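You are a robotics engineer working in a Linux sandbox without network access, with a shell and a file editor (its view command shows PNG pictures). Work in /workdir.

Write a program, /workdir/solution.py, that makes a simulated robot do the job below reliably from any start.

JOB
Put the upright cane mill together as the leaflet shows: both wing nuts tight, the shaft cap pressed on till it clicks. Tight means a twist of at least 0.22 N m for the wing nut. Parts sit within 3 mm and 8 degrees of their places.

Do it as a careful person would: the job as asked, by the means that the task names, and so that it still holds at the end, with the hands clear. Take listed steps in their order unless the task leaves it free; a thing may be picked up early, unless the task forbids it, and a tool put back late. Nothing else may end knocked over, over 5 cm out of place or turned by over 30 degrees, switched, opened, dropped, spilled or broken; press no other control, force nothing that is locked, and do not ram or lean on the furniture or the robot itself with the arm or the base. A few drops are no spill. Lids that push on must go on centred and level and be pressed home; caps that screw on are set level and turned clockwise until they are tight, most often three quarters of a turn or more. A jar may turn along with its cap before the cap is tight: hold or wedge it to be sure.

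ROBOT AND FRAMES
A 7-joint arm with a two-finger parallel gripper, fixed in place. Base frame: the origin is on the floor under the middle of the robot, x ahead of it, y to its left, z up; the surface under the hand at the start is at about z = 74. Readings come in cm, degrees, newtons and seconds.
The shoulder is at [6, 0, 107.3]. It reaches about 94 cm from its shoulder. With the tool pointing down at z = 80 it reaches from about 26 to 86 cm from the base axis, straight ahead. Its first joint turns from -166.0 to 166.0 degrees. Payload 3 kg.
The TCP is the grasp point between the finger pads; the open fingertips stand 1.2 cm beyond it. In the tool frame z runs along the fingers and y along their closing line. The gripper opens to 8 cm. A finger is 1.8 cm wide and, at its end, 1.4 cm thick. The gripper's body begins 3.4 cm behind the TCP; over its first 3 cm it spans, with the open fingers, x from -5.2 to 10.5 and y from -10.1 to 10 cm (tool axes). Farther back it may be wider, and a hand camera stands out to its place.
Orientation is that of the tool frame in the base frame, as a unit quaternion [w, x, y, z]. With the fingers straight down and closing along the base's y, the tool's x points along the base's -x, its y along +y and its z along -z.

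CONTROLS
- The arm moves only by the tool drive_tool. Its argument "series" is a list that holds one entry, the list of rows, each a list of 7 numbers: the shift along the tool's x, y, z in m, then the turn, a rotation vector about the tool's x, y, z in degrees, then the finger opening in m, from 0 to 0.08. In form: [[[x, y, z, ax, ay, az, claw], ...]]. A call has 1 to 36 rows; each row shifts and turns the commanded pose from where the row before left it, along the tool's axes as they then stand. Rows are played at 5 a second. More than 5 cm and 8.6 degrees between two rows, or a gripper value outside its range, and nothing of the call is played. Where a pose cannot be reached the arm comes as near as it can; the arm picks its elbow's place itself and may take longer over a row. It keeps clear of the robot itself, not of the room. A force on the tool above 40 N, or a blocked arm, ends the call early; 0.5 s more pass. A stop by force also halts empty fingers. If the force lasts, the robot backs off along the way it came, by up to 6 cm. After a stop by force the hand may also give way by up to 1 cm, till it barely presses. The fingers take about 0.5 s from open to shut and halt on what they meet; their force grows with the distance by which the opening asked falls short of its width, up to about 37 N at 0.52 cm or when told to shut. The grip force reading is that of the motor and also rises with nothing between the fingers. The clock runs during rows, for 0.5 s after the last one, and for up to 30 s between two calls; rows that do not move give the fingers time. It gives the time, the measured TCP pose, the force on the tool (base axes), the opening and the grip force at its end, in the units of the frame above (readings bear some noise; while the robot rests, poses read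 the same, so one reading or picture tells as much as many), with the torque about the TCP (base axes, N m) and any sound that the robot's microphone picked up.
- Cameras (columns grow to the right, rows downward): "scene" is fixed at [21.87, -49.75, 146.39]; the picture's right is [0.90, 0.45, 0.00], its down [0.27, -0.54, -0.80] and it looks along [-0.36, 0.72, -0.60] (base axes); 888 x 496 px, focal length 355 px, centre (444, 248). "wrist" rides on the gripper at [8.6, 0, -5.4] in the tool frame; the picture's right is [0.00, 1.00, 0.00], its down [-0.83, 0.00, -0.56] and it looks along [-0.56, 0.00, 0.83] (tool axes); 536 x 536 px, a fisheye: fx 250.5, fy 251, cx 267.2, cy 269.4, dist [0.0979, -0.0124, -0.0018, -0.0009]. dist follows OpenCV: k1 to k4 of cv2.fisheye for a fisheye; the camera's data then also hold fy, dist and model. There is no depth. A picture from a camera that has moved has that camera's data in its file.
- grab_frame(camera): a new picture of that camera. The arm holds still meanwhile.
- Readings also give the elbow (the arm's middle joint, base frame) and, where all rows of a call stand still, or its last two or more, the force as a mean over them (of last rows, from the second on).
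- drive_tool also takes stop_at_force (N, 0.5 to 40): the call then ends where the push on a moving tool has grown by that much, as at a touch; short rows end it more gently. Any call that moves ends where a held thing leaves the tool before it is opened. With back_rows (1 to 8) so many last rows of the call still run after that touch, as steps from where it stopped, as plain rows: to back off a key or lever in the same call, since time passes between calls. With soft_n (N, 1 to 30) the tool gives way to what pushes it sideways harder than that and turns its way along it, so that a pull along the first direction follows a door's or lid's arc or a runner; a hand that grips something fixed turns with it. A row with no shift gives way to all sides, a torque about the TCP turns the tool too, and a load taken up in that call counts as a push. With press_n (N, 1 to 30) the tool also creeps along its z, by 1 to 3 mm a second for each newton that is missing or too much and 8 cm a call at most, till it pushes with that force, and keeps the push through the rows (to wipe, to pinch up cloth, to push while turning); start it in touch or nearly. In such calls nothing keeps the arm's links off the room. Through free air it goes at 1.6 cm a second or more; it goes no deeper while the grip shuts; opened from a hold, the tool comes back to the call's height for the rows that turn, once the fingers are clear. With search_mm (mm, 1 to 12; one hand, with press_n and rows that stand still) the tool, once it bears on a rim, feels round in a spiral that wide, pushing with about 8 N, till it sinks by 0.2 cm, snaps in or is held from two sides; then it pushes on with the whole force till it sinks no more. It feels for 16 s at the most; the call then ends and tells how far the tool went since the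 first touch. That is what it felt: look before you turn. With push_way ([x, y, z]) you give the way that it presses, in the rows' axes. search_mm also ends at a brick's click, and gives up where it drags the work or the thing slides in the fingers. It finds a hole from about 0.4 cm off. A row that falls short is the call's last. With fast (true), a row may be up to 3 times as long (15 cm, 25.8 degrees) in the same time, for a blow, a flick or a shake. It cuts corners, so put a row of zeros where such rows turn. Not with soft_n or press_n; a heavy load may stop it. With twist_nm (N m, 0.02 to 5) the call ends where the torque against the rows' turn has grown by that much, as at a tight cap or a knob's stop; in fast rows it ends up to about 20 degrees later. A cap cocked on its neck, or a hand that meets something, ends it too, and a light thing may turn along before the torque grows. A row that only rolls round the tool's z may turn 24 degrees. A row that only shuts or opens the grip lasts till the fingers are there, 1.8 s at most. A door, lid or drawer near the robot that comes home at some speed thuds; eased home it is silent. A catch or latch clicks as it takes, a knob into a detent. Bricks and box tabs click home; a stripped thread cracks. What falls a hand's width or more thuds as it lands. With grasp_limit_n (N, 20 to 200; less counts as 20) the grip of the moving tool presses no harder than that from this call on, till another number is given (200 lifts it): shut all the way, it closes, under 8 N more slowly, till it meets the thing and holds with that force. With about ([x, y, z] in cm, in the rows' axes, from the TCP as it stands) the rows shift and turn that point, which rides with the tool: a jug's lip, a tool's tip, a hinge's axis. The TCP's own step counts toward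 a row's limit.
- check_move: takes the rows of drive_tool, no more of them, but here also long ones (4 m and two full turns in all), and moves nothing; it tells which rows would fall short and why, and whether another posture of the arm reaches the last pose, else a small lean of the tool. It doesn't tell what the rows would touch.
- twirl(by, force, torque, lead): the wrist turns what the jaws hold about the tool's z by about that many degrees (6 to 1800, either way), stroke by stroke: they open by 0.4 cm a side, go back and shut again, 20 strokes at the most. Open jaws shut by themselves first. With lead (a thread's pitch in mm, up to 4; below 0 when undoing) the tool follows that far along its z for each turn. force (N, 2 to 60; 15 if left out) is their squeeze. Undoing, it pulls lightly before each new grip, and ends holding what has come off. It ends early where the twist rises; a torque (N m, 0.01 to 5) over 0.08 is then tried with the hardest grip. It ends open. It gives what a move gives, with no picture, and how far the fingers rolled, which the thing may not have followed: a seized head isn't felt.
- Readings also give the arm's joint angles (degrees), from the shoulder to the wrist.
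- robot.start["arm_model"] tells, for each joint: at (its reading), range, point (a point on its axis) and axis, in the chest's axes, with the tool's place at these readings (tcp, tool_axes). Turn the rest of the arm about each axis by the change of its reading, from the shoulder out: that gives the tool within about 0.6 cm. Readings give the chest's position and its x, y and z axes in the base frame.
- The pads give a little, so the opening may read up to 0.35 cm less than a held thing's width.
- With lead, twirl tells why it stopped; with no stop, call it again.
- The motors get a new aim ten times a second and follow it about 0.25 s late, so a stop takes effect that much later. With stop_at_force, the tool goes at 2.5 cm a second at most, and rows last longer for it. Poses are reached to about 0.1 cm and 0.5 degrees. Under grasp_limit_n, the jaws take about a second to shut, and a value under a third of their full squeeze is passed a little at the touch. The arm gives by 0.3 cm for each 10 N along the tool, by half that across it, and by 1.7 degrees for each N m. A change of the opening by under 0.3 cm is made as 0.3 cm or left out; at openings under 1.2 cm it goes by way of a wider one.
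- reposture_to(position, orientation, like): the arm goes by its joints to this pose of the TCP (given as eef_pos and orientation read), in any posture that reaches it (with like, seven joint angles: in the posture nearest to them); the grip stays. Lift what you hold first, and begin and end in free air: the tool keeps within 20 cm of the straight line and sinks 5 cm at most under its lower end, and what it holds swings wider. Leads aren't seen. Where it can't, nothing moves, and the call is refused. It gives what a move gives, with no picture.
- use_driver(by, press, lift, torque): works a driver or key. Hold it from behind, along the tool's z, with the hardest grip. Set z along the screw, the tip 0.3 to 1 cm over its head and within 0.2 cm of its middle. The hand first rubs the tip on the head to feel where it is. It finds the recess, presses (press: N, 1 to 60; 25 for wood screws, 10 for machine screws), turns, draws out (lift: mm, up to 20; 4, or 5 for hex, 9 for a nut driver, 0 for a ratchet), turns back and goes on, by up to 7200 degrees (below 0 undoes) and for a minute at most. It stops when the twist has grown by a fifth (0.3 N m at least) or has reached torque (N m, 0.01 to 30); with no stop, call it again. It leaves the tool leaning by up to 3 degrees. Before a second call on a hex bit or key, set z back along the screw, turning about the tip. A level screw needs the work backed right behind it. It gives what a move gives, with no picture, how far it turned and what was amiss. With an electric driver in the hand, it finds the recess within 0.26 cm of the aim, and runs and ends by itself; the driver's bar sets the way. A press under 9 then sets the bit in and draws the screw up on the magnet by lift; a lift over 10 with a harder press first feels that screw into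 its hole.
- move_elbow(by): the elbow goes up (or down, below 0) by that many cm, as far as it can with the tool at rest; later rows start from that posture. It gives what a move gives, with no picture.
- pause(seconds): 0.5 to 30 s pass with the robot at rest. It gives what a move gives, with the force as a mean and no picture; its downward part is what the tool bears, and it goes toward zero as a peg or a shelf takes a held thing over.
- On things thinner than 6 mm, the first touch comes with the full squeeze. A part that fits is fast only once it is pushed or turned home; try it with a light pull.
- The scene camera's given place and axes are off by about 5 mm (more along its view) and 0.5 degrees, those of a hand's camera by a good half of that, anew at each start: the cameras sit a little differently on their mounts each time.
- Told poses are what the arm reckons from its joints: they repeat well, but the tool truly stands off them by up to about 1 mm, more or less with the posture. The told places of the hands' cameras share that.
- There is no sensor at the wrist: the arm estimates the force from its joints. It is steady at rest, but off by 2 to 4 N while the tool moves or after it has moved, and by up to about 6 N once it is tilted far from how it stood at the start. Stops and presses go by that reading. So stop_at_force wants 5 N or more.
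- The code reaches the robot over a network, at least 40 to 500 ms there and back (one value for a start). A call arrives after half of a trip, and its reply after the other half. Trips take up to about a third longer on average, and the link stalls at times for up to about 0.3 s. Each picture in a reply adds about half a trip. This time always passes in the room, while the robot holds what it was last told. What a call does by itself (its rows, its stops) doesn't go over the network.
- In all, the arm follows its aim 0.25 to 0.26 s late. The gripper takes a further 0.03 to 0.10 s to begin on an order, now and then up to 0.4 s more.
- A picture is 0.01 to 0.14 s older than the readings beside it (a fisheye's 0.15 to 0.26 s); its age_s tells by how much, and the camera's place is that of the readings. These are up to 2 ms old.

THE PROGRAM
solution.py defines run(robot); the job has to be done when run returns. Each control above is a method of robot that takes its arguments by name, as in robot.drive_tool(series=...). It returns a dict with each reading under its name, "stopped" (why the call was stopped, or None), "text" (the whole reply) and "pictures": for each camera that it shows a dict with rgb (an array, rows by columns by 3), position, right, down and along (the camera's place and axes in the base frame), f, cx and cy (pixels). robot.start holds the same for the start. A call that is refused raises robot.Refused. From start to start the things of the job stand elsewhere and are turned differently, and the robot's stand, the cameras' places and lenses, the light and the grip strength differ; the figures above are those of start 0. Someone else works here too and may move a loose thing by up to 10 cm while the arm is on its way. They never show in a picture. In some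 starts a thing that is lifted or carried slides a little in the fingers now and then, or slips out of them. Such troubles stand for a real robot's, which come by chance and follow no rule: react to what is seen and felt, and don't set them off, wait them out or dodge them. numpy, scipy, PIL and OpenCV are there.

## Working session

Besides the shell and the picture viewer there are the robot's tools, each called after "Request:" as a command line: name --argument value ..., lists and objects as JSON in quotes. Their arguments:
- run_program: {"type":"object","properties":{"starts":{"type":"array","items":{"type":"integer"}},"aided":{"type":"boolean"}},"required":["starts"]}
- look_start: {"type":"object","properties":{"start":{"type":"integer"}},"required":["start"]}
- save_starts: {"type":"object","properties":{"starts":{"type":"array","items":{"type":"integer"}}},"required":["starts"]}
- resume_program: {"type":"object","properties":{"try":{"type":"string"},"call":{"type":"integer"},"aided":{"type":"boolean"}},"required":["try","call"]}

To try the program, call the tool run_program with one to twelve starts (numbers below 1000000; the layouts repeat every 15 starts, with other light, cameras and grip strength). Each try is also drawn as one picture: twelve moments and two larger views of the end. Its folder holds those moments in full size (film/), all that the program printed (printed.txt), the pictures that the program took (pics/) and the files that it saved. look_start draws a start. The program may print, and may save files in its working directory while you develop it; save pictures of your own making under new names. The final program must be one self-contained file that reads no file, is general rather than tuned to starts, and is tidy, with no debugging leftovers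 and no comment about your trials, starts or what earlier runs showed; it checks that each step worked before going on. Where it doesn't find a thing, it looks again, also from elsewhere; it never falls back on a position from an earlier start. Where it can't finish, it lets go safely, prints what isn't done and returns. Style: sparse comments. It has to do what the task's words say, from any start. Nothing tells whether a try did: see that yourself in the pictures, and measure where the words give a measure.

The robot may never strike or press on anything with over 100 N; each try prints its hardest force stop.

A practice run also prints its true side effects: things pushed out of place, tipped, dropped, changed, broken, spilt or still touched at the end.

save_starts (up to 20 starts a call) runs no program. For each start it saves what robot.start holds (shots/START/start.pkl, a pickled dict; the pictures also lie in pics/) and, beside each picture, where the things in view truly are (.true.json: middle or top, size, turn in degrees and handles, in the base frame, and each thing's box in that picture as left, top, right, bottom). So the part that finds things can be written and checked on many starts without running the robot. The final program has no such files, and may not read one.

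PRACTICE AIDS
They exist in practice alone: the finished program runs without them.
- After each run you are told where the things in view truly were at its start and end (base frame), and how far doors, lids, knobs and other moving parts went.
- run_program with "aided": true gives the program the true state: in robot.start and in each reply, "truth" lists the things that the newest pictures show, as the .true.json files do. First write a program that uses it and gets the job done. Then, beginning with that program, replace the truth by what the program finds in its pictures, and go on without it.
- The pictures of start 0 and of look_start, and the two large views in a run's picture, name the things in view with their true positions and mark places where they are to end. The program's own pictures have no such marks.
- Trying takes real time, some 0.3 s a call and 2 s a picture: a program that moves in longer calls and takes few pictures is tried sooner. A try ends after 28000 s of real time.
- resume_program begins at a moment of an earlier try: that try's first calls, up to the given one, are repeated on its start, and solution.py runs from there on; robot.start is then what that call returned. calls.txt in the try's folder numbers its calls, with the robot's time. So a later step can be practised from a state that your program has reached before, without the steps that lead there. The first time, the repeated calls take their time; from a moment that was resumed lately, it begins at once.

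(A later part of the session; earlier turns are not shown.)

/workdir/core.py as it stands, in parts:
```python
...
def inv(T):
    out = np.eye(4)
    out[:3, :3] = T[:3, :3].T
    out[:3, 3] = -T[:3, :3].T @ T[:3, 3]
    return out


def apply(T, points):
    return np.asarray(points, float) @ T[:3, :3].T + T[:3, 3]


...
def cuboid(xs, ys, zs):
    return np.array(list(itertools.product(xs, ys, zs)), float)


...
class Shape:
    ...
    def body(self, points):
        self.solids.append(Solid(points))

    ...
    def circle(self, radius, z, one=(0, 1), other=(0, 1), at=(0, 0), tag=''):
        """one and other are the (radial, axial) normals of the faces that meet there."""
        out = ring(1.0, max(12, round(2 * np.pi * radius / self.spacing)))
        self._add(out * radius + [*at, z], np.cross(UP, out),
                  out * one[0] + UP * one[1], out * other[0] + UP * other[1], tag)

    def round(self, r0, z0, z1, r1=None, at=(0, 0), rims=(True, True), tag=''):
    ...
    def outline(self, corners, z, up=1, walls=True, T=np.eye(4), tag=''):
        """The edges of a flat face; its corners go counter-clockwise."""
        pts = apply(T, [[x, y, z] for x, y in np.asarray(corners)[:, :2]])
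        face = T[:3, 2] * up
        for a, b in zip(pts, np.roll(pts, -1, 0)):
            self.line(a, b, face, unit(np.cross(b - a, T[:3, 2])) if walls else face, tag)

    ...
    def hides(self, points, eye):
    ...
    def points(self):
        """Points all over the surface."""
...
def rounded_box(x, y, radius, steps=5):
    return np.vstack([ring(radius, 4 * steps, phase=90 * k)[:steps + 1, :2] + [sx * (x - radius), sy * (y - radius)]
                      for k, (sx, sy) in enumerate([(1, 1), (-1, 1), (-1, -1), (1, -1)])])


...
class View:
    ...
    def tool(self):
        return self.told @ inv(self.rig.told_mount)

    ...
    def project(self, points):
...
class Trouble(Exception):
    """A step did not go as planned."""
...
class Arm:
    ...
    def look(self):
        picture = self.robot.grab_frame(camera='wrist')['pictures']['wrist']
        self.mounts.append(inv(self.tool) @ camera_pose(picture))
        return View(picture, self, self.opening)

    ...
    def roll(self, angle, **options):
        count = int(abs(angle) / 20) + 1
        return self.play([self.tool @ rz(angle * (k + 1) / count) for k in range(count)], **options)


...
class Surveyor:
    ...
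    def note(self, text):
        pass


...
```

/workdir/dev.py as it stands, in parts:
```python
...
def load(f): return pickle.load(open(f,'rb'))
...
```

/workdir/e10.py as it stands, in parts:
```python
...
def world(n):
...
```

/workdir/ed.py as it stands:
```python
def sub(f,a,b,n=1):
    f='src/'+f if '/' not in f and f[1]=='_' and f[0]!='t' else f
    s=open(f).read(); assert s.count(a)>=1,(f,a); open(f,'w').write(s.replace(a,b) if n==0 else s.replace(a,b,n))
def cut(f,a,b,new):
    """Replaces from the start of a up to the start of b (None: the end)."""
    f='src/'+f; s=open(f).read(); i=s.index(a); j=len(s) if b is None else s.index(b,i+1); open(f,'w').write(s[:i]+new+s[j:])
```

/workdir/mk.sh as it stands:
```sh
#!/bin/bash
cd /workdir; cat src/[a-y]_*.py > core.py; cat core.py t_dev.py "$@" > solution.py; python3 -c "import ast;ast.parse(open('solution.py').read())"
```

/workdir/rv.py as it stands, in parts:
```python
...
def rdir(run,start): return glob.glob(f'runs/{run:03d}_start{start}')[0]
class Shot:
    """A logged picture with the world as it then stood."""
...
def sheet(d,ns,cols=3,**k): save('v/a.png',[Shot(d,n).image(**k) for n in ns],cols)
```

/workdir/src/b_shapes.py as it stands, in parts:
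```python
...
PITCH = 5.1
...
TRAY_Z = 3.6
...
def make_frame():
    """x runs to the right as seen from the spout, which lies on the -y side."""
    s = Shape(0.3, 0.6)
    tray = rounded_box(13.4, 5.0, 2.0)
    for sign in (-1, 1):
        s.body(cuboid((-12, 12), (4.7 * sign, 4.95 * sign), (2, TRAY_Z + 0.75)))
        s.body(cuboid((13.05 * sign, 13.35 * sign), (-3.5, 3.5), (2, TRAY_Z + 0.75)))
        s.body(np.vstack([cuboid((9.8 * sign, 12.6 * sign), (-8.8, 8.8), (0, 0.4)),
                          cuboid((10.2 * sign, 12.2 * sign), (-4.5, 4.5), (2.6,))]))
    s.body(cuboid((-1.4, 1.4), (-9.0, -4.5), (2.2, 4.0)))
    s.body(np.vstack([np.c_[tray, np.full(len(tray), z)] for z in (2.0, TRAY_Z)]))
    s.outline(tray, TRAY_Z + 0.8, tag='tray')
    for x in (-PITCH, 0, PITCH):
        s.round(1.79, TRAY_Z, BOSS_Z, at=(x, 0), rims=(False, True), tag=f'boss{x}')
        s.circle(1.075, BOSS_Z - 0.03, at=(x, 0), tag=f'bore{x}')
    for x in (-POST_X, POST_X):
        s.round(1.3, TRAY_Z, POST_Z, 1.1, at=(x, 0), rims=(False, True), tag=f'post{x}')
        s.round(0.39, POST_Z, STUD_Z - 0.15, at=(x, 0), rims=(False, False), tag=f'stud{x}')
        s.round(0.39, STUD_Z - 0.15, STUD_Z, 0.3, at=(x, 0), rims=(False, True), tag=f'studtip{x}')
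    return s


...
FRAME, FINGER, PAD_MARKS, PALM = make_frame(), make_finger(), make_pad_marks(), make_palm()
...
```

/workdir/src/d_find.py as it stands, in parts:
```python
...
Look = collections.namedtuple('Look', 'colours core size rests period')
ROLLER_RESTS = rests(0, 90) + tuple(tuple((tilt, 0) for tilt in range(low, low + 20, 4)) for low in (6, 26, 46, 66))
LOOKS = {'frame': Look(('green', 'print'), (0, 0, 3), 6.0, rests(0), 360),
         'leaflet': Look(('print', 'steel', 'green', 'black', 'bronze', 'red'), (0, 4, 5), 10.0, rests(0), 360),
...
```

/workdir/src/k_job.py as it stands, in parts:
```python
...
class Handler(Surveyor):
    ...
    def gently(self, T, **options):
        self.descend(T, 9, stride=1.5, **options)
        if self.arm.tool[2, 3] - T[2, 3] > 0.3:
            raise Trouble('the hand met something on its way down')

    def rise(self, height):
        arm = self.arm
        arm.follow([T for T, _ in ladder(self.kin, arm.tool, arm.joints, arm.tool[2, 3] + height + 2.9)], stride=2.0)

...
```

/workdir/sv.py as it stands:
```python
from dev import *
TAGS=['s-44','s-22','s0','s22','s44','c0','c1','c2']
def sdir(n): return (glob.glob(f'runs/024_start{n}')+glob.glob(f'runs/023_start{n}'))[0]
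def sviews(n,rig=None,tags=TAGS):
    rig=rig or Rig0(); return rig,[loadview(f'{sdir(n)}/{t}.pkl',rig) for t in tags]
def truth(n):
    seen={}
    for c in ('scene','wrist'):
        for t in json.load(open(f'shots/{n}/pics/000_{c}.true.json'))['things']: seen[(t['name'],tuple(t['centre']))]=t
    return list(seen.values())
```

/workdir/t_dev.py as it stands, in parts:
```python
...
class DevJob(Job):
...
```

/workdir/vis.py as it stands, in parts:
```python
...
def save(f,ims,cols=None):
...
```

```bash
cd /workdir && cat res.py
```

```text
"""res.py run start view [extra.py]: builds solution.py to resume from that picture."""
import sys,pickle,base64,zlib,glob,subprocess,numpy as np
run,start,n=map(int,sys.argv[1:4]); d=glob.glob(f'runs/{run:03d}_start{start}')[0]
p=pickle.load(open(f'{d}/v{n:03d}.pkl','rb')); W=pickle.load(open(f'{d}/world.pkl','rb'))
S={k:W[k] for k in ('kin','mount','told_mount','tone','bearing','on_table')}; S['things']=p['things']; S['held']=p['held']; S['last']=None
F=np.linalg.inv(p['things'][0][1])
for i,(k,T,sc,seated) in enumerate(p['things']):
    L=F@T
    if i and not seated and abs(L[1,3])<1 and abs(L[0,3])<12 and L[2,3]>4 and not p['held']: S['last']=i
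open('/tmp/state.py','w').write("STATE = '%s'\n"%base64.b64encode(zlib.compress(pickle.dumps(S))).decode())
subprocess.run(['./mk.sh','/tmp/state.py',*sys.argv[4:]])
lines=[l.split() for l in open(f'{d}/calls.txt') if 'grab_frame' in l]
total=len(glob.glob(f'{d}/v*.pkl'))
print('try',d.split('/')[1],'call',lines[n-1-total][0],'last',S['last'])
```

```bash
cd /workdir && cat > /tmp/x.py <<'EOF'

def tighten(s, nut): raise SystemError('enough')
DevJob.tighten = tighten
EOF
python3 res.py 37 119 101 /tmp/x.py
```

```text
try 037_start119 call 375 last 19
```

Request:
resume_program --try "037_start119" --call 375

```text
start 119: the program ran to its end; ended at 1073 s after 85 calls; force stops 0; side effects: none; picture: runs/038_start119/film.png
truly, at the start (base frame, cm): bronze bush middle [57.8, 6.8, 75.1], turned 27.0 degrees; bronze bush middle [48.3, 13.2, 75.1], turned -58.0 degrees; bronze bush middle [58.1, 39.8, 75.1], turned -31.0 degrees; bronze bush middle [60.9, 13.3, 75.1], turned 11.0 degrees; bronze bush middle [37.4, 22.2, 75.1], turned -97.0 degrees; bronze bush middle [76.8, 25.4, 75.1], turned 170.0 degrees; short roller middle [28.1, 41.5, 80.5], turned -17.0 degrees; black gear middle [61.2, 46.7, 75.1], turned -146.0 degrees; long drive roller middle [29.1, 56.7, 82.8], turned 169.0 degrees; black gear middle [59.8, 25.5, 75.1], turned 62.0 degrees; short roller middle [27.6, 81.9, 80.5], turned 123.0 degrees; black gear middle [85.5, 28.6, 75.1], turned -173.0 degrees; green bridge plate middle [9.8, 48.4, 74.7], turned 134.0 degrees; red crank middle [10.2, 59.1, 81.4], turned -45.0 degrees; wing nut middle [49.2, 58.8, 74.7], turned -178.0 degrees; wing nut middle [70.3, 19.9, 74.7], turned 67.0 degrees
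truly, at the end (base frame, cm): bronze bush middle [44.7, 43.1, 89.9], turned 156.0 degrees; bronze bush middle [37.4, 50.3, 89.9], turned 115.0 degrees; bronze bush middle [48.3, 47.1, 75.1], turned 152.0 degrees; short roller middle [37.4, 50.2, 84.9], turned 79.0 degrees; black gear middle [37.4, 50.2, 87.5], turned -161.0 degrees; long drive roller middle [41.0, 46.7, 87.0], turned 74.0 degrees; black gear middle [40.9, 46.7, 87.5], turned 135.0 degrees; short roller middle [44.7, 43.0, 84.9], turned -101.0 degrees; black gear middle [44.7, 43.0, 87.5], turned 19.0 degrees; green bridge plate middle [41.0, 46.7, 89.5], turned 135.0 degrees; red crank middle [10.2, 59.1, 81.4], turned -45.0 degrees; wing nut middle [49.1, 38.5, 92.1], turned -73.0 degrees; wing nut middle [70.3, 19.9, 74.7], turned 67.0 degrees; black shaft cap middle [65.7, 39.4, 75.0], turned -21.0 degrees
SystemError('enough') | seated 14 troubles 2 pics 23 cpu 111 MB 283
```

```bash
cd /workdir && cut -c1-200 runs/038_start119/log.txt | grep -v 'travel\|elbow' | head -60; python3 - <<'EOF'
from rv import *
for k,T,sc,s in load('runs/037_start119/v101.pkl')['things']:
    if k=='bush': print(k,T[:3,3].round(1),s)
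EOF
```

```text
 828 drag bush from [48.4 47.  75.3]
 865   seen bush moved [-0.14 -0.13  0.  ] turn [0. 0. 0.] share 0.39 colour 0.64
 876   seen bush moved [-0.12  0.08  0.  ] turn [0. 0. 0.] share 0.37 colour 0.72
 889 TROUBLE the hand met something on its way down | None
 891 drag bush from [48.1 47.  75.3]
 923   seen bush moved [-0.   -0.01  0.  ] turn [0. 0. 0.] share 0.38 colour 0.75
 936 TROUBLE the hand met something on its way down | None
 938 looking for the bush near [48.1 47.  75.3]
 944   16.0 (array([39.7, 46.7, 91.5]), 0, '0.90 0.39')
 962     [None, (array([40.8, 46.6, 91.9]), 3, '1.05 0.62'), (array([40.8, 46.6, 91.8]), 4, '1.10 0.62')]
 962   close (array([40.8, 46.6, 91.8]), 4, '1.00 0.62') view 8
 962 mount bush from [40.8 46.6 91.8]
 976   seen bush moved [-0.01 -0.    0.07] turn [  1.21  -1.27 -12.82] share 0.61 colour 0.71
 976 looking for the cap near [65.7 39.3 75. ]
 986   16.0 (array([65.7, 39.3, 75. ]), 0, '1.60 0.72')
 996   close (array([65.7, 39.4, 75. ]), 0, '1.63 0.69') view 13
1002   seen bush moved [-0.01 -0.02  0.02] turn [ 0.27 -0.45 -7.34] share 0.61 colour 0.71
1002   plan cost 0.9 tilt 5>0 [ 55.  15.  -0. 122.  -7.  42.  57.]
1006   close [-0.02  0.   -0.02] [-0.1   0.41 -0.  ] 0.57 view 15
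1010   grip 2.91 for 2.96 off [ 0.01  0.02 -0.04]
1015   in hand [-0.05  0.    0.02] [-0.01 -0.29 -0.  ] 0.49/0.49 w 2.91 view 16
1015   aim plate [0.07 0.16] dz 0.00 share 0.30
1024   lowered [ 0.05 -0.04  0.66] F [-0.6 -2.2  0.4] stopped in row 2: the force on the tool changed by as much a
1024   stuck view 17
1027    ! stopped in row 2: it sank and bears again, or is held from two sides; the commanded pose is now the measured one [] [44.64 43.02 91.46] [ 0.1 -0.1  0.9] 2.91
1027   felt: the tool went since the first touch: [-0.04, -0.12, -0.71]
1028   lowered [-0.   -0.01 -0.08] F [-0.3 -0.4  0.9] 
1030   confirm [0.02 0.07 0.  ] 0.0 0.61  view 18
1030 mount nut from [71.8  2.5 74.8]
1037   seen nut moved [0.02 0.02 0.  ] turn [ 0.   -0.   -0.19] share 0.45 colour 0.93
1037   plan cost 0.7 tilt 31>66 [ 4. 68. -0. 55. -5. 88. -9.]
1039   close [ 0.   -0.01  0.  ] [ 0.   -0.    0.31] 0.45 view 20
1042   grip 4.16 for 4.30 off [ 0.05 -0.   -0.06]
1053   in hand [-0.02 -0.01 -0.  ] [-0.   -1.47  0.86] 0.52/0.52 w 4.16 view 21
1053   aim frame [ 0.03 -0.02] dz 0.01 share 0.56
1059   lowered [-0.01  0.07  0.13] F [-2.3  2.1  7.7] 
1062   confirm [ 0.07 -0.01  0.01] 0.9 0.51  view 22
1062 tighten nut from [49.2 38.5 92.2]
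1062  2583, in assemble
    return self.fill_seats()
           ~~~~~~~~~~~~~~~^^
  File "solution.py", line 2654, in fill_seats
    try: return Job.fill_seats(s)
                ~~~~~~~~~~~~~~^^^
  File "solution.py", line 2599, in fill_seats
    self.work_on(seat)
    ~~~~~~~~~~~~^^^^^^
  File "solution.py", line 2572, in work_on
    return self.attempt(world.seated_in(seat), self.tighten)
           ~~~~~~~~~~~~^^^^^^^^^^^^^^^^^^^^^^^^^^^^^^^^^^^^^
  File "solution.py", line 2536, in attempt
    return action(thing, *planner)
  File "solution.py", line 2694, in tighten
    def tighten(s, nut): raise SystemError('enough')
                         ^^^^^^^^^^^^^^^^^^^^^^^^^^^
SystemError: enough

1073 END ['tightening a wing nut', 'putting in a wing nut', 'putting in a crank', 'putting in a shaft cap']
bush [37.4 50.3 78.2] True
bush [44.6 43.  78.2] True
bush [40.9 46.7 88.8] True
bush [41.  46.6 78.2] True
bush [48.4 47.  73.9] False
bush [37.5 50.3 88.8] False
```

```bash
cd /workdir && cut -c1-200 runs/038_start119/log.txt | head -14; sed -n 376,400p runs/038_start119/calls.txt | cut -c1-260; rm -f v/a.png; python3 -c "
from rv import *
sheet(rdir(38,119),[1,2,3],size=500)"
```

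```text
 828 drag bush from [48.4 47.  75.3]
 865     travel [  43.   56.    9.   71.  -12.   84. -185.] for [  50.   55.   -0.   71.   -5.   84. -188.] off 0.06 0.1 
 865   seen bush moved [-0.14 -0.13  0.  ] turn [0. 0. 0.] share 0.39 colour 0.64
 876     travel [  33.   58.    9.   65.   22.   93. -155.] for [  39.   58.    0.   65.   29.   95. -158.] off 0.06 0.1 
 876   seen bush moved [-0.12  0.08  0.  ] turn [0. 0. 0.] share 0.37 colour 0.72
 889 TROUBLE the hand met something on its way down | None
 891 drag bush from [48.1 47.  75.3]
 923     travel [  32.   58.   11.   66.   21.   92. -155.] for [  39.   58.    0.   65.   29.   95. -158.] off 0.03 0.3 
 923   seen bush moved [-0.   -0.01  0.  ] turn [0. 0. 0.] share 0.38 colour 0.75
 936 TROUBLE the hand met something on its way down | None
 938 looking for the bush near [48.1 47.  75.3]
 942     travel [  39.   30.    9.   87.   -5.   63. -161.] for [  46.   30.   -0.   87.    0.   63. -164.] off 0.15 0.5 
 944     travel [  35.   46.    6.   58.    5.   87. -142.] for [  38.   47.    0.   57.    9.   88. -143.] off 0.17 0.3 
 944   16.0 (array([39.7, 46.7, 91.5]), 0, '0.90 0.39')
376 864.8 s drive_tool
377 864.9 s grab_frame
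378 876.4 s drive_tool
379 876.5 s grab_frame
380 884.9 s drive_tool
381 887.8 s drive_tool
382 888.6 s drive_tool
383 890.6 s drive_tool
384 923.3 s drive_tool
385 923.4 s grab_frame
386 931.8 s drive_tool
387 934.9 s drive_tool
388 935.8 s drive_tool
389 937.8 s drive_tool
390 941.7 s drive_tool
391 941.8 s grab_frame
392 944.1 s drive_tool
393 944.3 s grab_frame
394 951.2 s drive_tool
395 951.3 s grab_frame
396 952.8 s drive_tool
397 957.3 s drive_tool
398 957.4 s grab_frame
399 962.3 s drive_tool
400 962.4 s grab_frame
```

View /workdir/v/a.png

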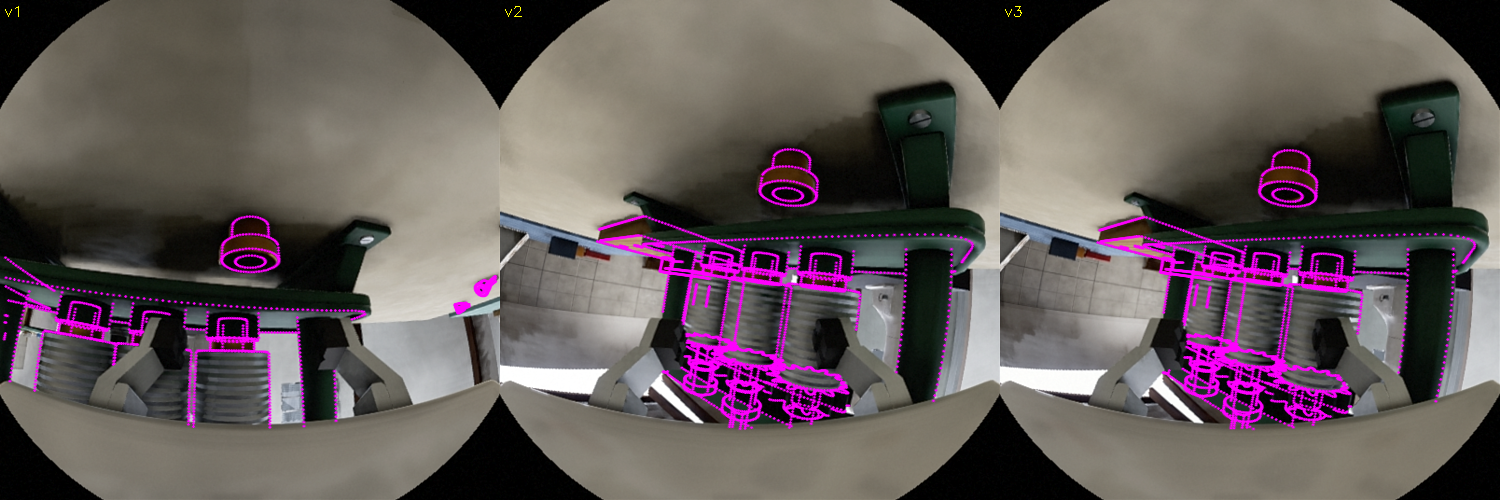

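```bash
cd /workdir && rm -f v/a.png; python3 - <<'EOF'
from rv import *
ims=[]
for d,n in ((rdir(38,119),1),(rdir(38,119),2),(rdir(37,119),84),(rdir(37,119),82)):
    s=Shot(d,n); v=s.view; F=s.world.frame; k=4
    im=cv2.resize((255*(v.rgb/255.)**.55).astype(np.uint8),None,fx=k,fy=k,interpolation=cv2.INTER_CUBIC)
    for (y,z),c in (((5.0,4.4),(255,0,0)),((5.0,2.6),(0,0,255)),((5.4,4.4),(255,255,0))):
        P=rounded_box(y+8.4,y,2.0,8); P=np.vstack([np.linspace(a,b,12) for a,b in zip(P,np.roll(P,-1,0))])
        for p in v.project(apply(F,np.c_[P,np.full(len(P),z)])): cv2.circle(im,tuple(int(x) for x in (p+.5)*k),2,c,-1)
    c=((v.project(apply(F,[8,5,3]))+.5)*k).astype(int); h=380 if n<10 else 200
    x0,y0=np.clip(c-h,0,536*k-2*h); ims.append(cv2.resize(im[y0:y0+2*h,x0:x0+2*h],(640,640)))
save('v/a.png',ims,2)
print([t for t in truth(14) if 'frame' in t['name'] or 'mill' in t['name']])
EOF
```

```text
[]
```

View /workdir/v/a.png

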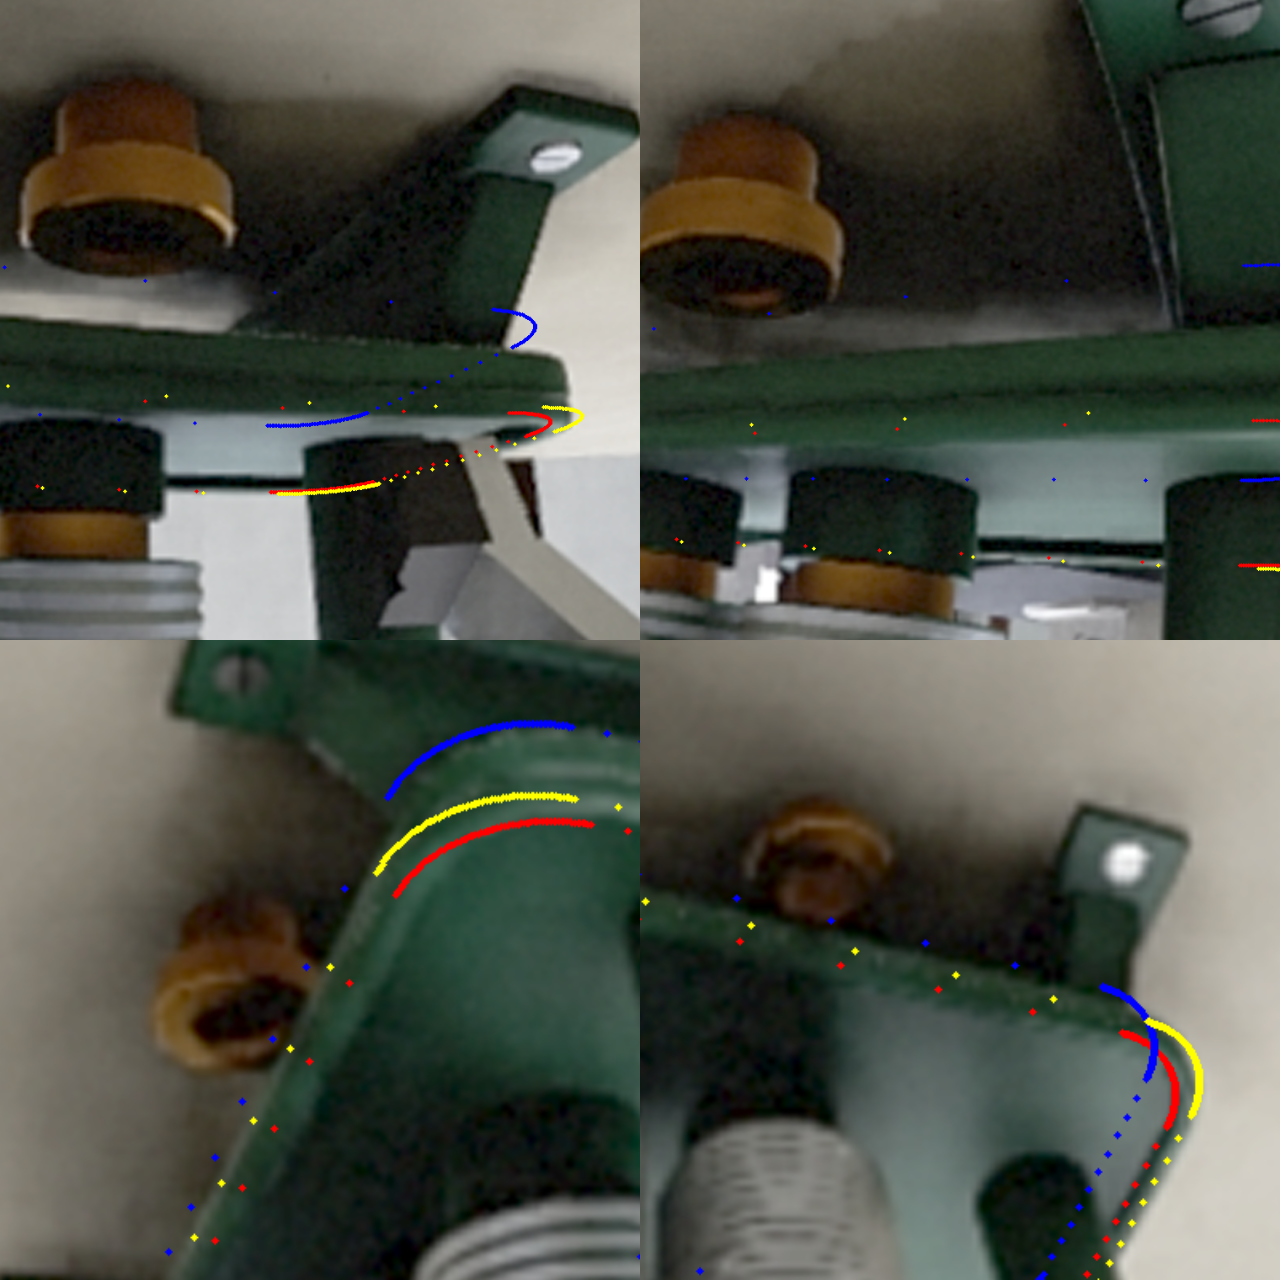

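```bash
cd /workdir && python3 - <<'EOF'
from ed import *
cut('b_shapes.py','''    tray = rounded_box(13.4, 5.0, 2.0)''','''    for x in (-PITCH, 0, PITCH):
        s.round(1.79''','''    tray = rounded_box(13.7, 5.3, 2.3)
    for sign in (-1, 1):
        s.body(cuboid((-12.4, 12.4), (4.8 * sign, 5.3 * sign), (3.2, TRAY_Z + 0.75)))
        s.body(cuboid((13.2 * sign, 13.7 * sign), (-4.0, 4.0), (3.2, TRAY_Z + 0.75)))
        s.body(cuboid((9.8 * sign, 12.6 * sign), (-8.8, 8.8), (0, 0.5)))
        s.body(np.vstack([cuboid((10.3 * sign, 12.1 * sign), (-y, y), (z,)) for y, z in ((6.8, 0.5), (4.7, 3.2))]))
    s.body(cuboid((-1.4, 1.4), (-9.0, -4.5), (2.2, 4.0)))
    s.body(np.vstack([np.c_[tray, np.full(len(tray), z)] for z in (3.2, TRAY_Z)]))
    s.outline(rounded_box(13.4, 5.0, 2.0), TRAY_Z + 0.8, tag='tray')
''')
EOF
./mk.sh; sed -n 25,42p src/b_shapes.py; cat > e46.py <<'EOF'
from rv import *
ims=[]
for d,n,at,h in ((rdir(38,119),1,[8,5,3],380),(rdir(38,119),2,[9,5,3],380),(rdir(37,119),84,[11,0,3],260),(rdir(37,119),101,[0,-7,3],200),(rdir(37,119),80,[5,-7,3],260),(rdir(37,119),100,[0,-7,3],200)):
    s=Shot(d,n); v=s.view; F=s.world.frame; k=4
    im=cv2.resize((255*(v.rgb/255.)**.55).astype(np.uint8),None,fx=k,fy=k,interpolation=cv2.INTER_CUBIC)
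    for S in FRAME.solids[:10]:
        H=ConvexHull(S.corners)
        for f,(nb,eq) in enumerate(zip(H.neighbors,H.equations)):
            for j,g in enumerate(nb):
                if g>f and H.equations[g,:3]@eq[:3]<.9:
                    a,b=H.points[np.delete(H.simplices[f],j)]; P=np.linspace(a,b,int(np.linalg.norm(a-b)/.3)+2)
                    P=P[~FRAME.hides(P,apply(inv(F),v.eye))]
                    for p in v.project(apply(F,P)): cv2.circle(im,tuple(int(x) for x in (p+.5)*k),2,(255,0,0),-1)
    c=((v.project(apply(F,at))+.5)*k).astype(int)
    x0,y0=np.clip(c-h,0,536*k-2*h); ims.append(cv2.resize(im[y0:y0+2*h,x0:x0+2*h],(500,500)))
save('v/a.png',ims,3)
EOF
rm -f v/a.png; python3 e46.py
```

```text
    """x runs to the right as seen from the spout, which lies on the -y side."""
    s = Shape(0.3, 0.6)
    tray = rounded_box(13.7, 5.3, 2.3)
    for sign in (-1, 1):
        s.body(cuboid((-12.4, 12.4), (4.8 * sign, 5.3 * sign), (3.2, TRAY_Z + 0.75)))
        s.body(cuboid((13.2 * sign, 13.7 * sign), (-4.0, 4.0), (3.2, TRAY_Z + 0.75)))
        s.body(cuboid((9.8 * sign, 12.6 * sign), (-8.8, 8.8), (0, 0.5)))
        s.body(np.vstack([cuboid((10.3 * sign, 12.1 * sign), (-y, y), (z,)) for y, z in ((6.8, 0.5), (4.7, 3.2))]))
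    s.body(cuboid((-1.4, 1.4), (-9.0, -4.5), (2.2, 4.0)))
    s.body(np.vstack([np.c_[tray, np.full(len(tray), z)] for z in (3.2, TRAY_Z)]))
    s.outline(rounded_box(13.4, 5.0, 2.0), TRAY_Z + 0.8, tag='tray')
    for x in (-PITCH, 0, PITCH):
        s.round(1.79, TRAY_Z, BOSS_Z, at=(x, 0), rims=(False, True), tag=f'boss{x}')
        s.circle(1.075, BOSS_Z - 0.03, at=(x, 0), tag=f'bore{x}')
    for x in (-POST_X, POST_X):
        s.round(1.3, TRAY_Z, POST_Z, 1.1, at=(x, 0), rims=(False, True), tag=f'post{x}')
        s.round(0.39, POST_Z, STUD_Z - 0.15, at=(x, 0), rims=(False, False), tag=f'stud{x}')
        s.round(0.39, STUD_Z - 0.15, STUD_Z, 0.3, at=(x, 0), rims=(False, True), tag=f'studtip{x}')
```

View /workdir/v/a.png

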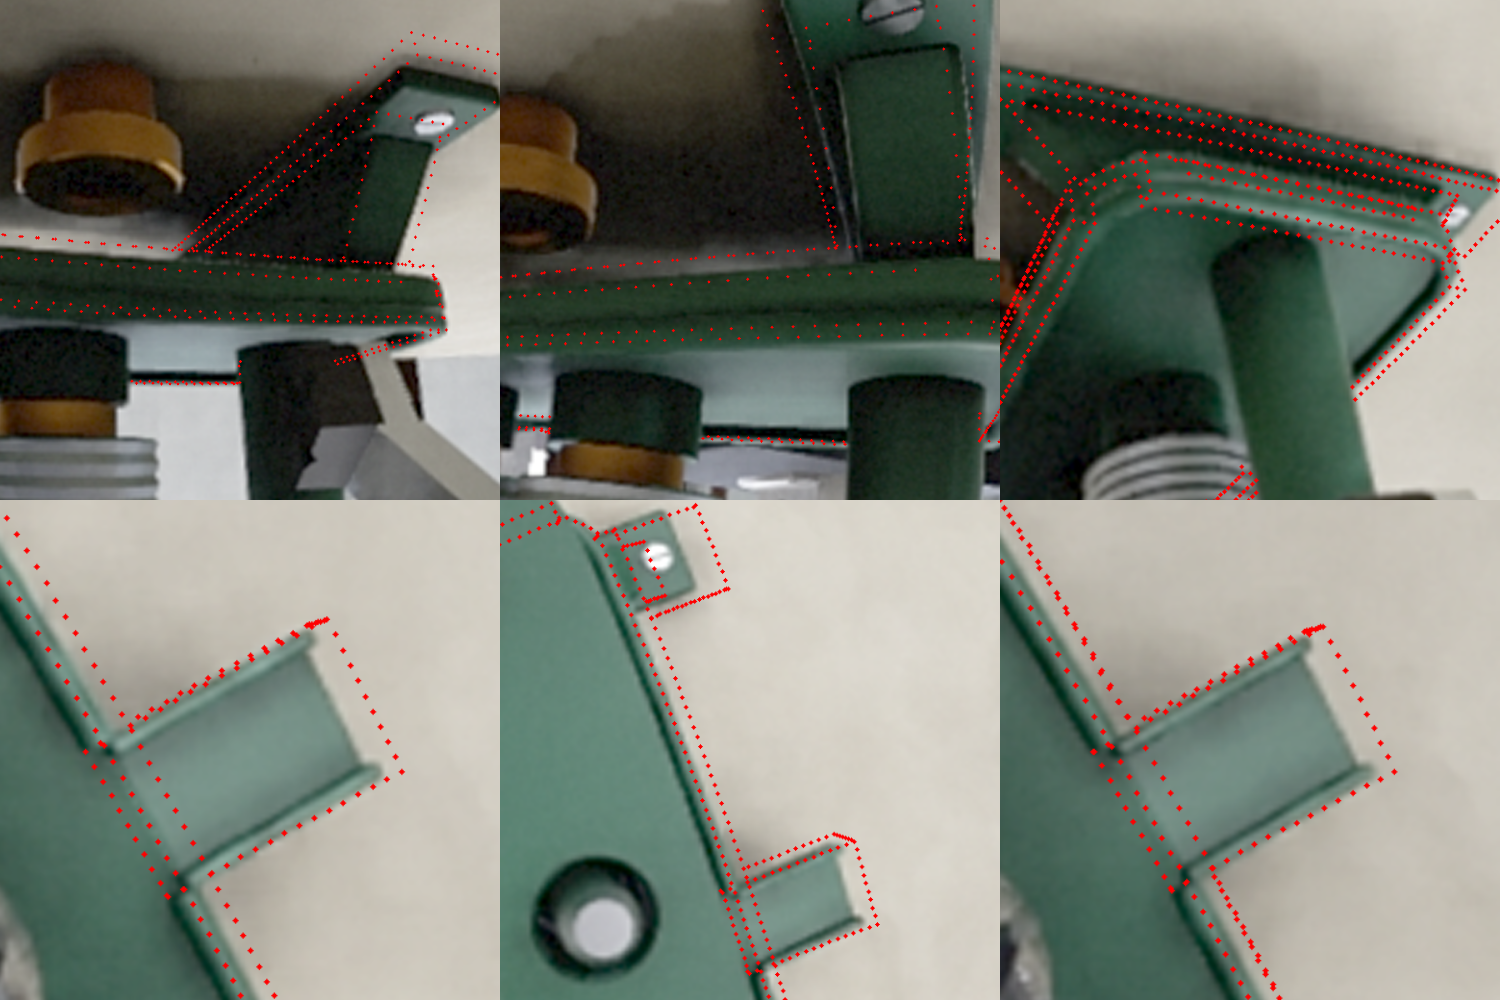

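```bash
cd /workdir && python3 - <<'EOF'
from ed import *
cut('b_shapes.py','''    tray = rounded_box(13.7, 5.3, 2.3)''','''    for x in (-PITCH, 0, PITCH):
        s.round(1.79''','''    tray = rounded_box(13.4, 5.0, 2.0)
    for sign in (-1, 1):
        s.body(cuboid((-12, 12), (4.7 * sign, 5.0 * sign), (3.2, TRAY_Z + 0.75)))
        s.body(cuboid((13.05 * sign, 13.4 * sign), (-3.5, 3.5), (3.2, TRAY_Z + 0.75)))
        s.body(cuboid((9.9 * sign, 12.6 * sign), (-8.1, 8.1), (0, 0.55)))
        s.body(np.vstack([cuboid((10.4 * sign, 12.1 * sign), (-y, y), (z,)) for y, z in ((6.4, 0.55), (4.6, 3.2))]))
    s.body(cuboid((-1.4, 1.4), (-8.8, -4.5), (2.6, 4.0)))
    s.body(np.vstack([np.c_[tray, np.full(len(tray), z)] for z in (3.2, TRAY_Z)]))
    s.outline(tray, TRAY_Z + 0.8, tag='tray')
''')
sub('d_find.py',"'frame': Look(('green', 'print'), (0, 0, 3), 6.0","'frame': Look(('green', 'print'), (0, 0, 4.2), 6.0")
sub('k_job.py','''            raise Trouble('the hand met something on its way down')
''','''            self.note(f'  met {(self.arm.tool - T)[:3, 3]} F {self.arm.force} M {self.arm.torque} tool {self.arm.tool[:3].tolist()}')
            raise Trouble('the hand met something on its way down')
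''')
EOF
./mk.sh; rm -f v/a.png; python3 e46.py; cat > /tmp/x.py <<'EOF'

def tighten(s, nut): raise SystemError('enough')
DevJob.tighten = tighten
def recover(s, *a):
    s.arm.look(); s.note(f'pause F {s.robot.pause(seconds=1)["contact_force"]}'); s.rise(3); s.note(f'pause F {s.robot.pause(seconds=1)["contact_force"]}'); raise SystemError('enough')
DevJob.recover = recover
DevJob.stand_clear = lambda s: None
EOF
python3 res.py 37 119 101 /tmp/x.py
```

```text
try 037_start119 call 375 last 19
```

View /workdir/v/a.png

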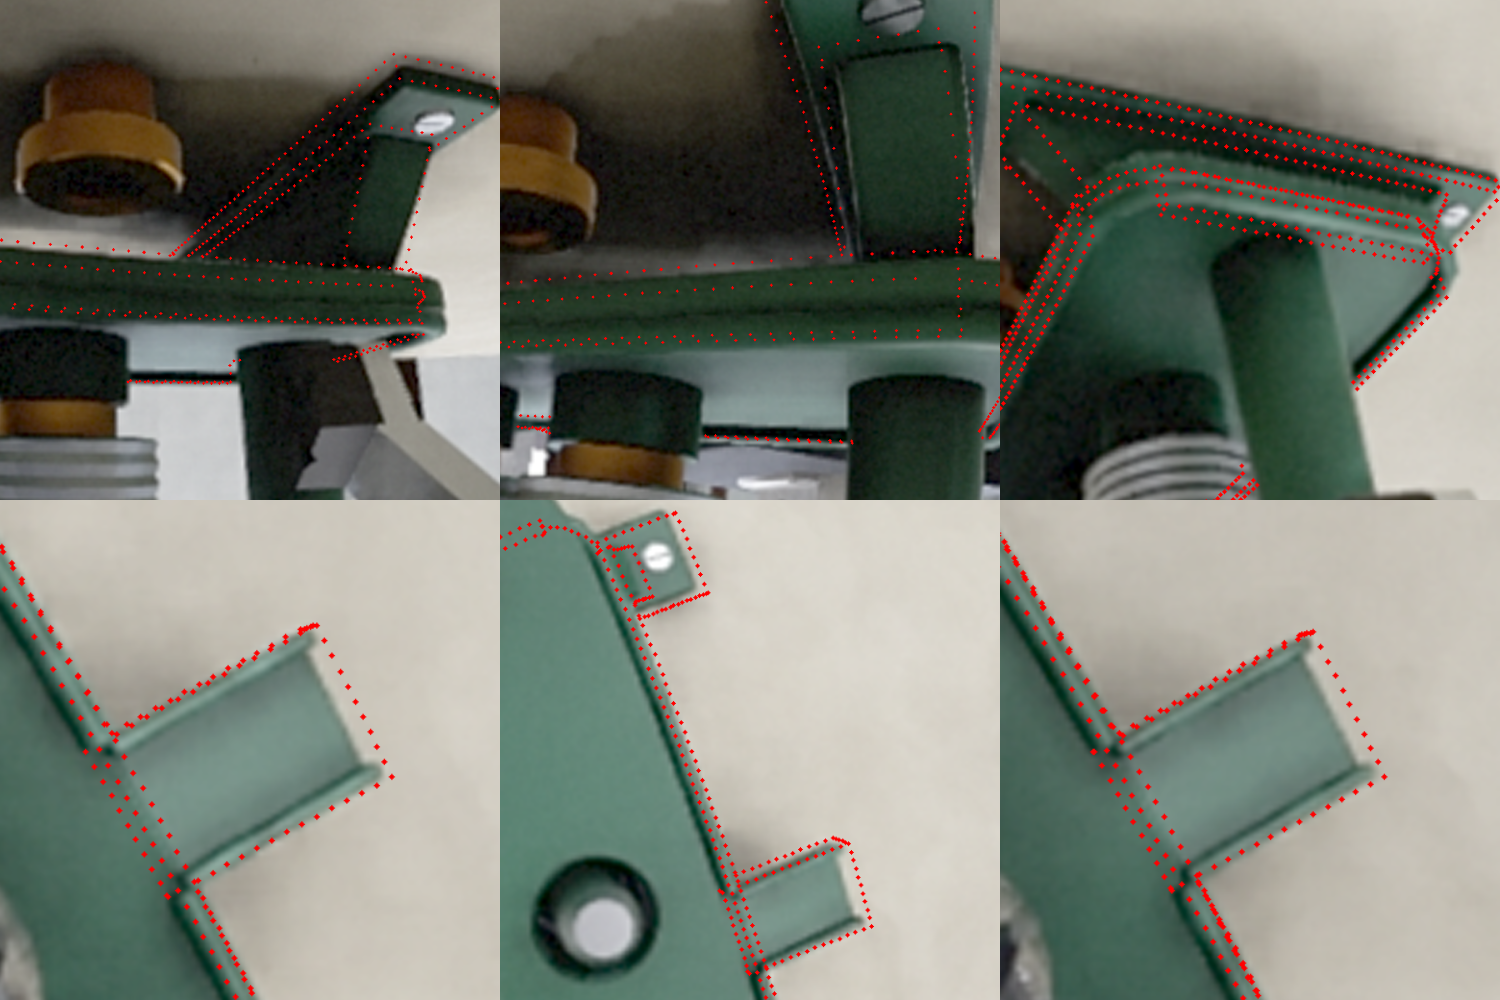

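Request:
resume_program --try "037_start119" --call 375

```text
start 119: the program ran to its end; ended at 953 s after 34 calls; force stops 0; side effects: none; picture: runs/039_start119/film.png
truly, at the start (base frame, cm): bronze bush middle [57.8, 6.8, 75.1], turned 27.0 degrees; bronze bush middle [48.3, 13.2, 75.1], turned -58.0 degrees; bronze bush middle [58.1, 39.8, 75.1], turned -31.0 degrees; bronze bush middle [60.9, 13.3, 75.1], turned 11.0 degrees; bronze bush middle [37.4, 22.2, 75.1], turned -97.0 degrees; bronze bush middle [76.8, 25.4, 75.1], turned 170.0 degrees; short roller middle [28.1, 41.5, 80.5], turned -17.0 degrees; black gear middle [61.2, 46.7, 75.1], turned -146.0 degrees; long drive roller middle [29.1, 56.7, 82.8], turned 169.0 degrees; black gear middle [59.8, 25.5, 75.1], turned 62.0 degrees; short roller middle [27.6, 81.9, 80.5], turned 123.0 degrees; black gear middle [85.5, 28.6, 75.1], turned -173.0 degrees; green bridge plate middle [9.8, 48.4, 74.7], turned 134.0 degrees; red crank middle [10.2, 59.1, 81.4], turned -45.0 degrees; wing nut middle [49.2, 58.8, 74.7], turned -178.0 degrees; wing nut middle [70.3, 19.9, 74.7], turned 67.0 degrees
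truly, at the end (base frame, cm): bronze bush middle [44.6, 43.1, 79.3], turned 105.0 degrees; bronze bush middle [41.0, 46.7, 89.9], turned -149.0 degrees; bronze bush middle [41.0, 46.7, 79.3], turned -79.0 degrees; bronze bush middle [37.5, 50.2, 89.9], turned 110.0 degrees; bronze bush middle [37.4, 50.2, 79.3], turned -133.0 degrees; bronze bush middle [48.3, 47.1, 75.1], turned 152.0 degrees; short roller middle [37.5, 50.2, 84.9], turned 79.0 degrees; black gear middle [37.4, 50.2, 87.5], turned -161.0 degrees; long drive roller middle [41.0, 46.7, 87.0], turned 74.0 degrees; black gear middle [41.0, 46.7, 87.5], turned 135.0 degrees; short roller middle [44.6, 43.0, 84.9], turned -101.0 degrees; black gear middle [44.7, 43.0, 87.5], turned 19.0 degrees; green bridge plate middle [41.0, 46.6, 89.5], turned 135.0 degrees; red crank middle [10.2, 59.1, 81.4], turned -45.0 degrees; wing nut middle [71.8, 2.5, 74.8], turned 102.0 degrees; wing nut middle [70.3, 19.9, 74.7], turned 67.0 degrees
SystemError('enough') | seated 12 troubles 1 pics 14 cpu 62 MB 270
```

```bash
cd /workdir && cut -c1-330 runs/039_start119/log.txt | grep -v '^ *File\|^ *\^\|^ *~\|^    [a-z]' | head -40
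```

```text
 828 drag bush from [48.4 47.  75.3]
 864     travel [ 45.  59. -11.  63.  37.  98.  19.] for [39. 58.  0. 64. 29. 95. 22.] off 0.11 0.3 
 864   seen bush moved [0.28 0.42 0.  ] turn [0. 0. 0.] share 0.20 colour 0.30
 864 looking for the bush near [48.4 47.  75.3]
 871     travel [  44.   18.    5.  105.   -2.   57. -131.] for [  48.   18.   -0.  105.    0.   57. -132.] off 0.04 0.4 
 874     travel [  34.   29.   -1.   87.   14.   71. -122.] for [  33.   29.    0.   87.   14.   71. -122.] off 0.11 0.4 
 874   16.0 (array([48.4, 47.2, 75.3]), 0, '0.99 0.39')
 880     travel [  43.   35.    1.   95.   -1.   49. -136.] for [  44.   35.   -0.   95.    0.   49. -136.] off 0.12 0.2 
 883     travel [  39.   39.   13.   90.  -10.   52. -185.] for [  49.   39.    1.   89.   -0.   52. -190.] off 0.09 0.2 
 883     [(array([48.4, 47.2, 75.3]), 0, '0.90 0.36'), (array([48.4, 47.2, 75.4]), 2, '0.80 0.37'), (array([48.4, 47.1, 75.4]), 2, '0.81 0.37')]
 883   close (array([48.4, 47.2, 75.3]), 0, '0.90 0.36') view 5
 883   16.0 None
 883   32.0 None
 903     travel [ 20.  -9. -12. 127.  -2.  61.   2.] for [  8.  -8.   0. 127.  -0.  61.   0.] off 0.13 0.3 
 906     travel [29. 24. -8. 85.  3. 72. -2.] for [23. 23.  0. 85.  0. 72.  0.] off 0.12 0.3 
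 909     travel [ 37.  -8.   1. 127.   0.  62.  -0.] for [ 38.  -8.   0. 127.  -0.  61.   0.] off 0.07 0.3 
 912     travel [48. 24.  6. 85. -3. 72.  2.] for [53. 23.  0. 85.  0. 72.  0.] off 0.09 0.1 
 915     travel [ 53.  -9.  14. 127.   3.  61.  -2.] for [ 68.  -8.   0. 127.  -0.  61.   0.] off 0.05 0.4 
 918     travel [ 65.  25.  22.  85. -10.  72.   6.] for [83. 23.  0. 85.  0. 72.  0.] off 0.05 0.3 
 921     travel [ 68. -10.  29. 127.   6.  62.  -4.] for [ 98.  -8.   0. 127.  -0.  61.   0.] off 0.14 0.3 
 921   200.0 None
 937     travel [  42.   58.   14.   67.  -21.   88. -169.] for [  51.   56.   -0.   68.  -10.   86. -174.] off 0.22 0.4 
 937   seen bush moved [-0.28 -0.2   0.  ] turn [0. 0. 0.] share 0.41 colour 0.54
 948   met [0.07 0.01 0.83] F [-0.6 -0.6  2.3] M [-0.07 -0.4   0.29] tool [[0.6117818880230476, 0.7685536226954895, -0.18721177988736282, 49.19], [0.610901597527184, -0.6093991017035622, -0.505402782918363, 47.24], [-0.502515830223974, 0.19482829333680116, -0.8423299688897335, 79.49]]
 948 TROUBLE the hand met something on its way down | stopped in row 1: the force on the tool changed by as much as was asked; the commanded pose now lies on the row's line, as far along as the tool got
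 948 pause F [0.3, 0.5, 2.1]
 951 pause F [-0.5, -1.6, 1.1]
 951 y", line 2579, in work_on
SystemError: enough

 951 END ['putting in a bush', 'putting in a wing nut', 'putting in a wing nut', 'putting in a crank', 'putting in a shaft cap']
```

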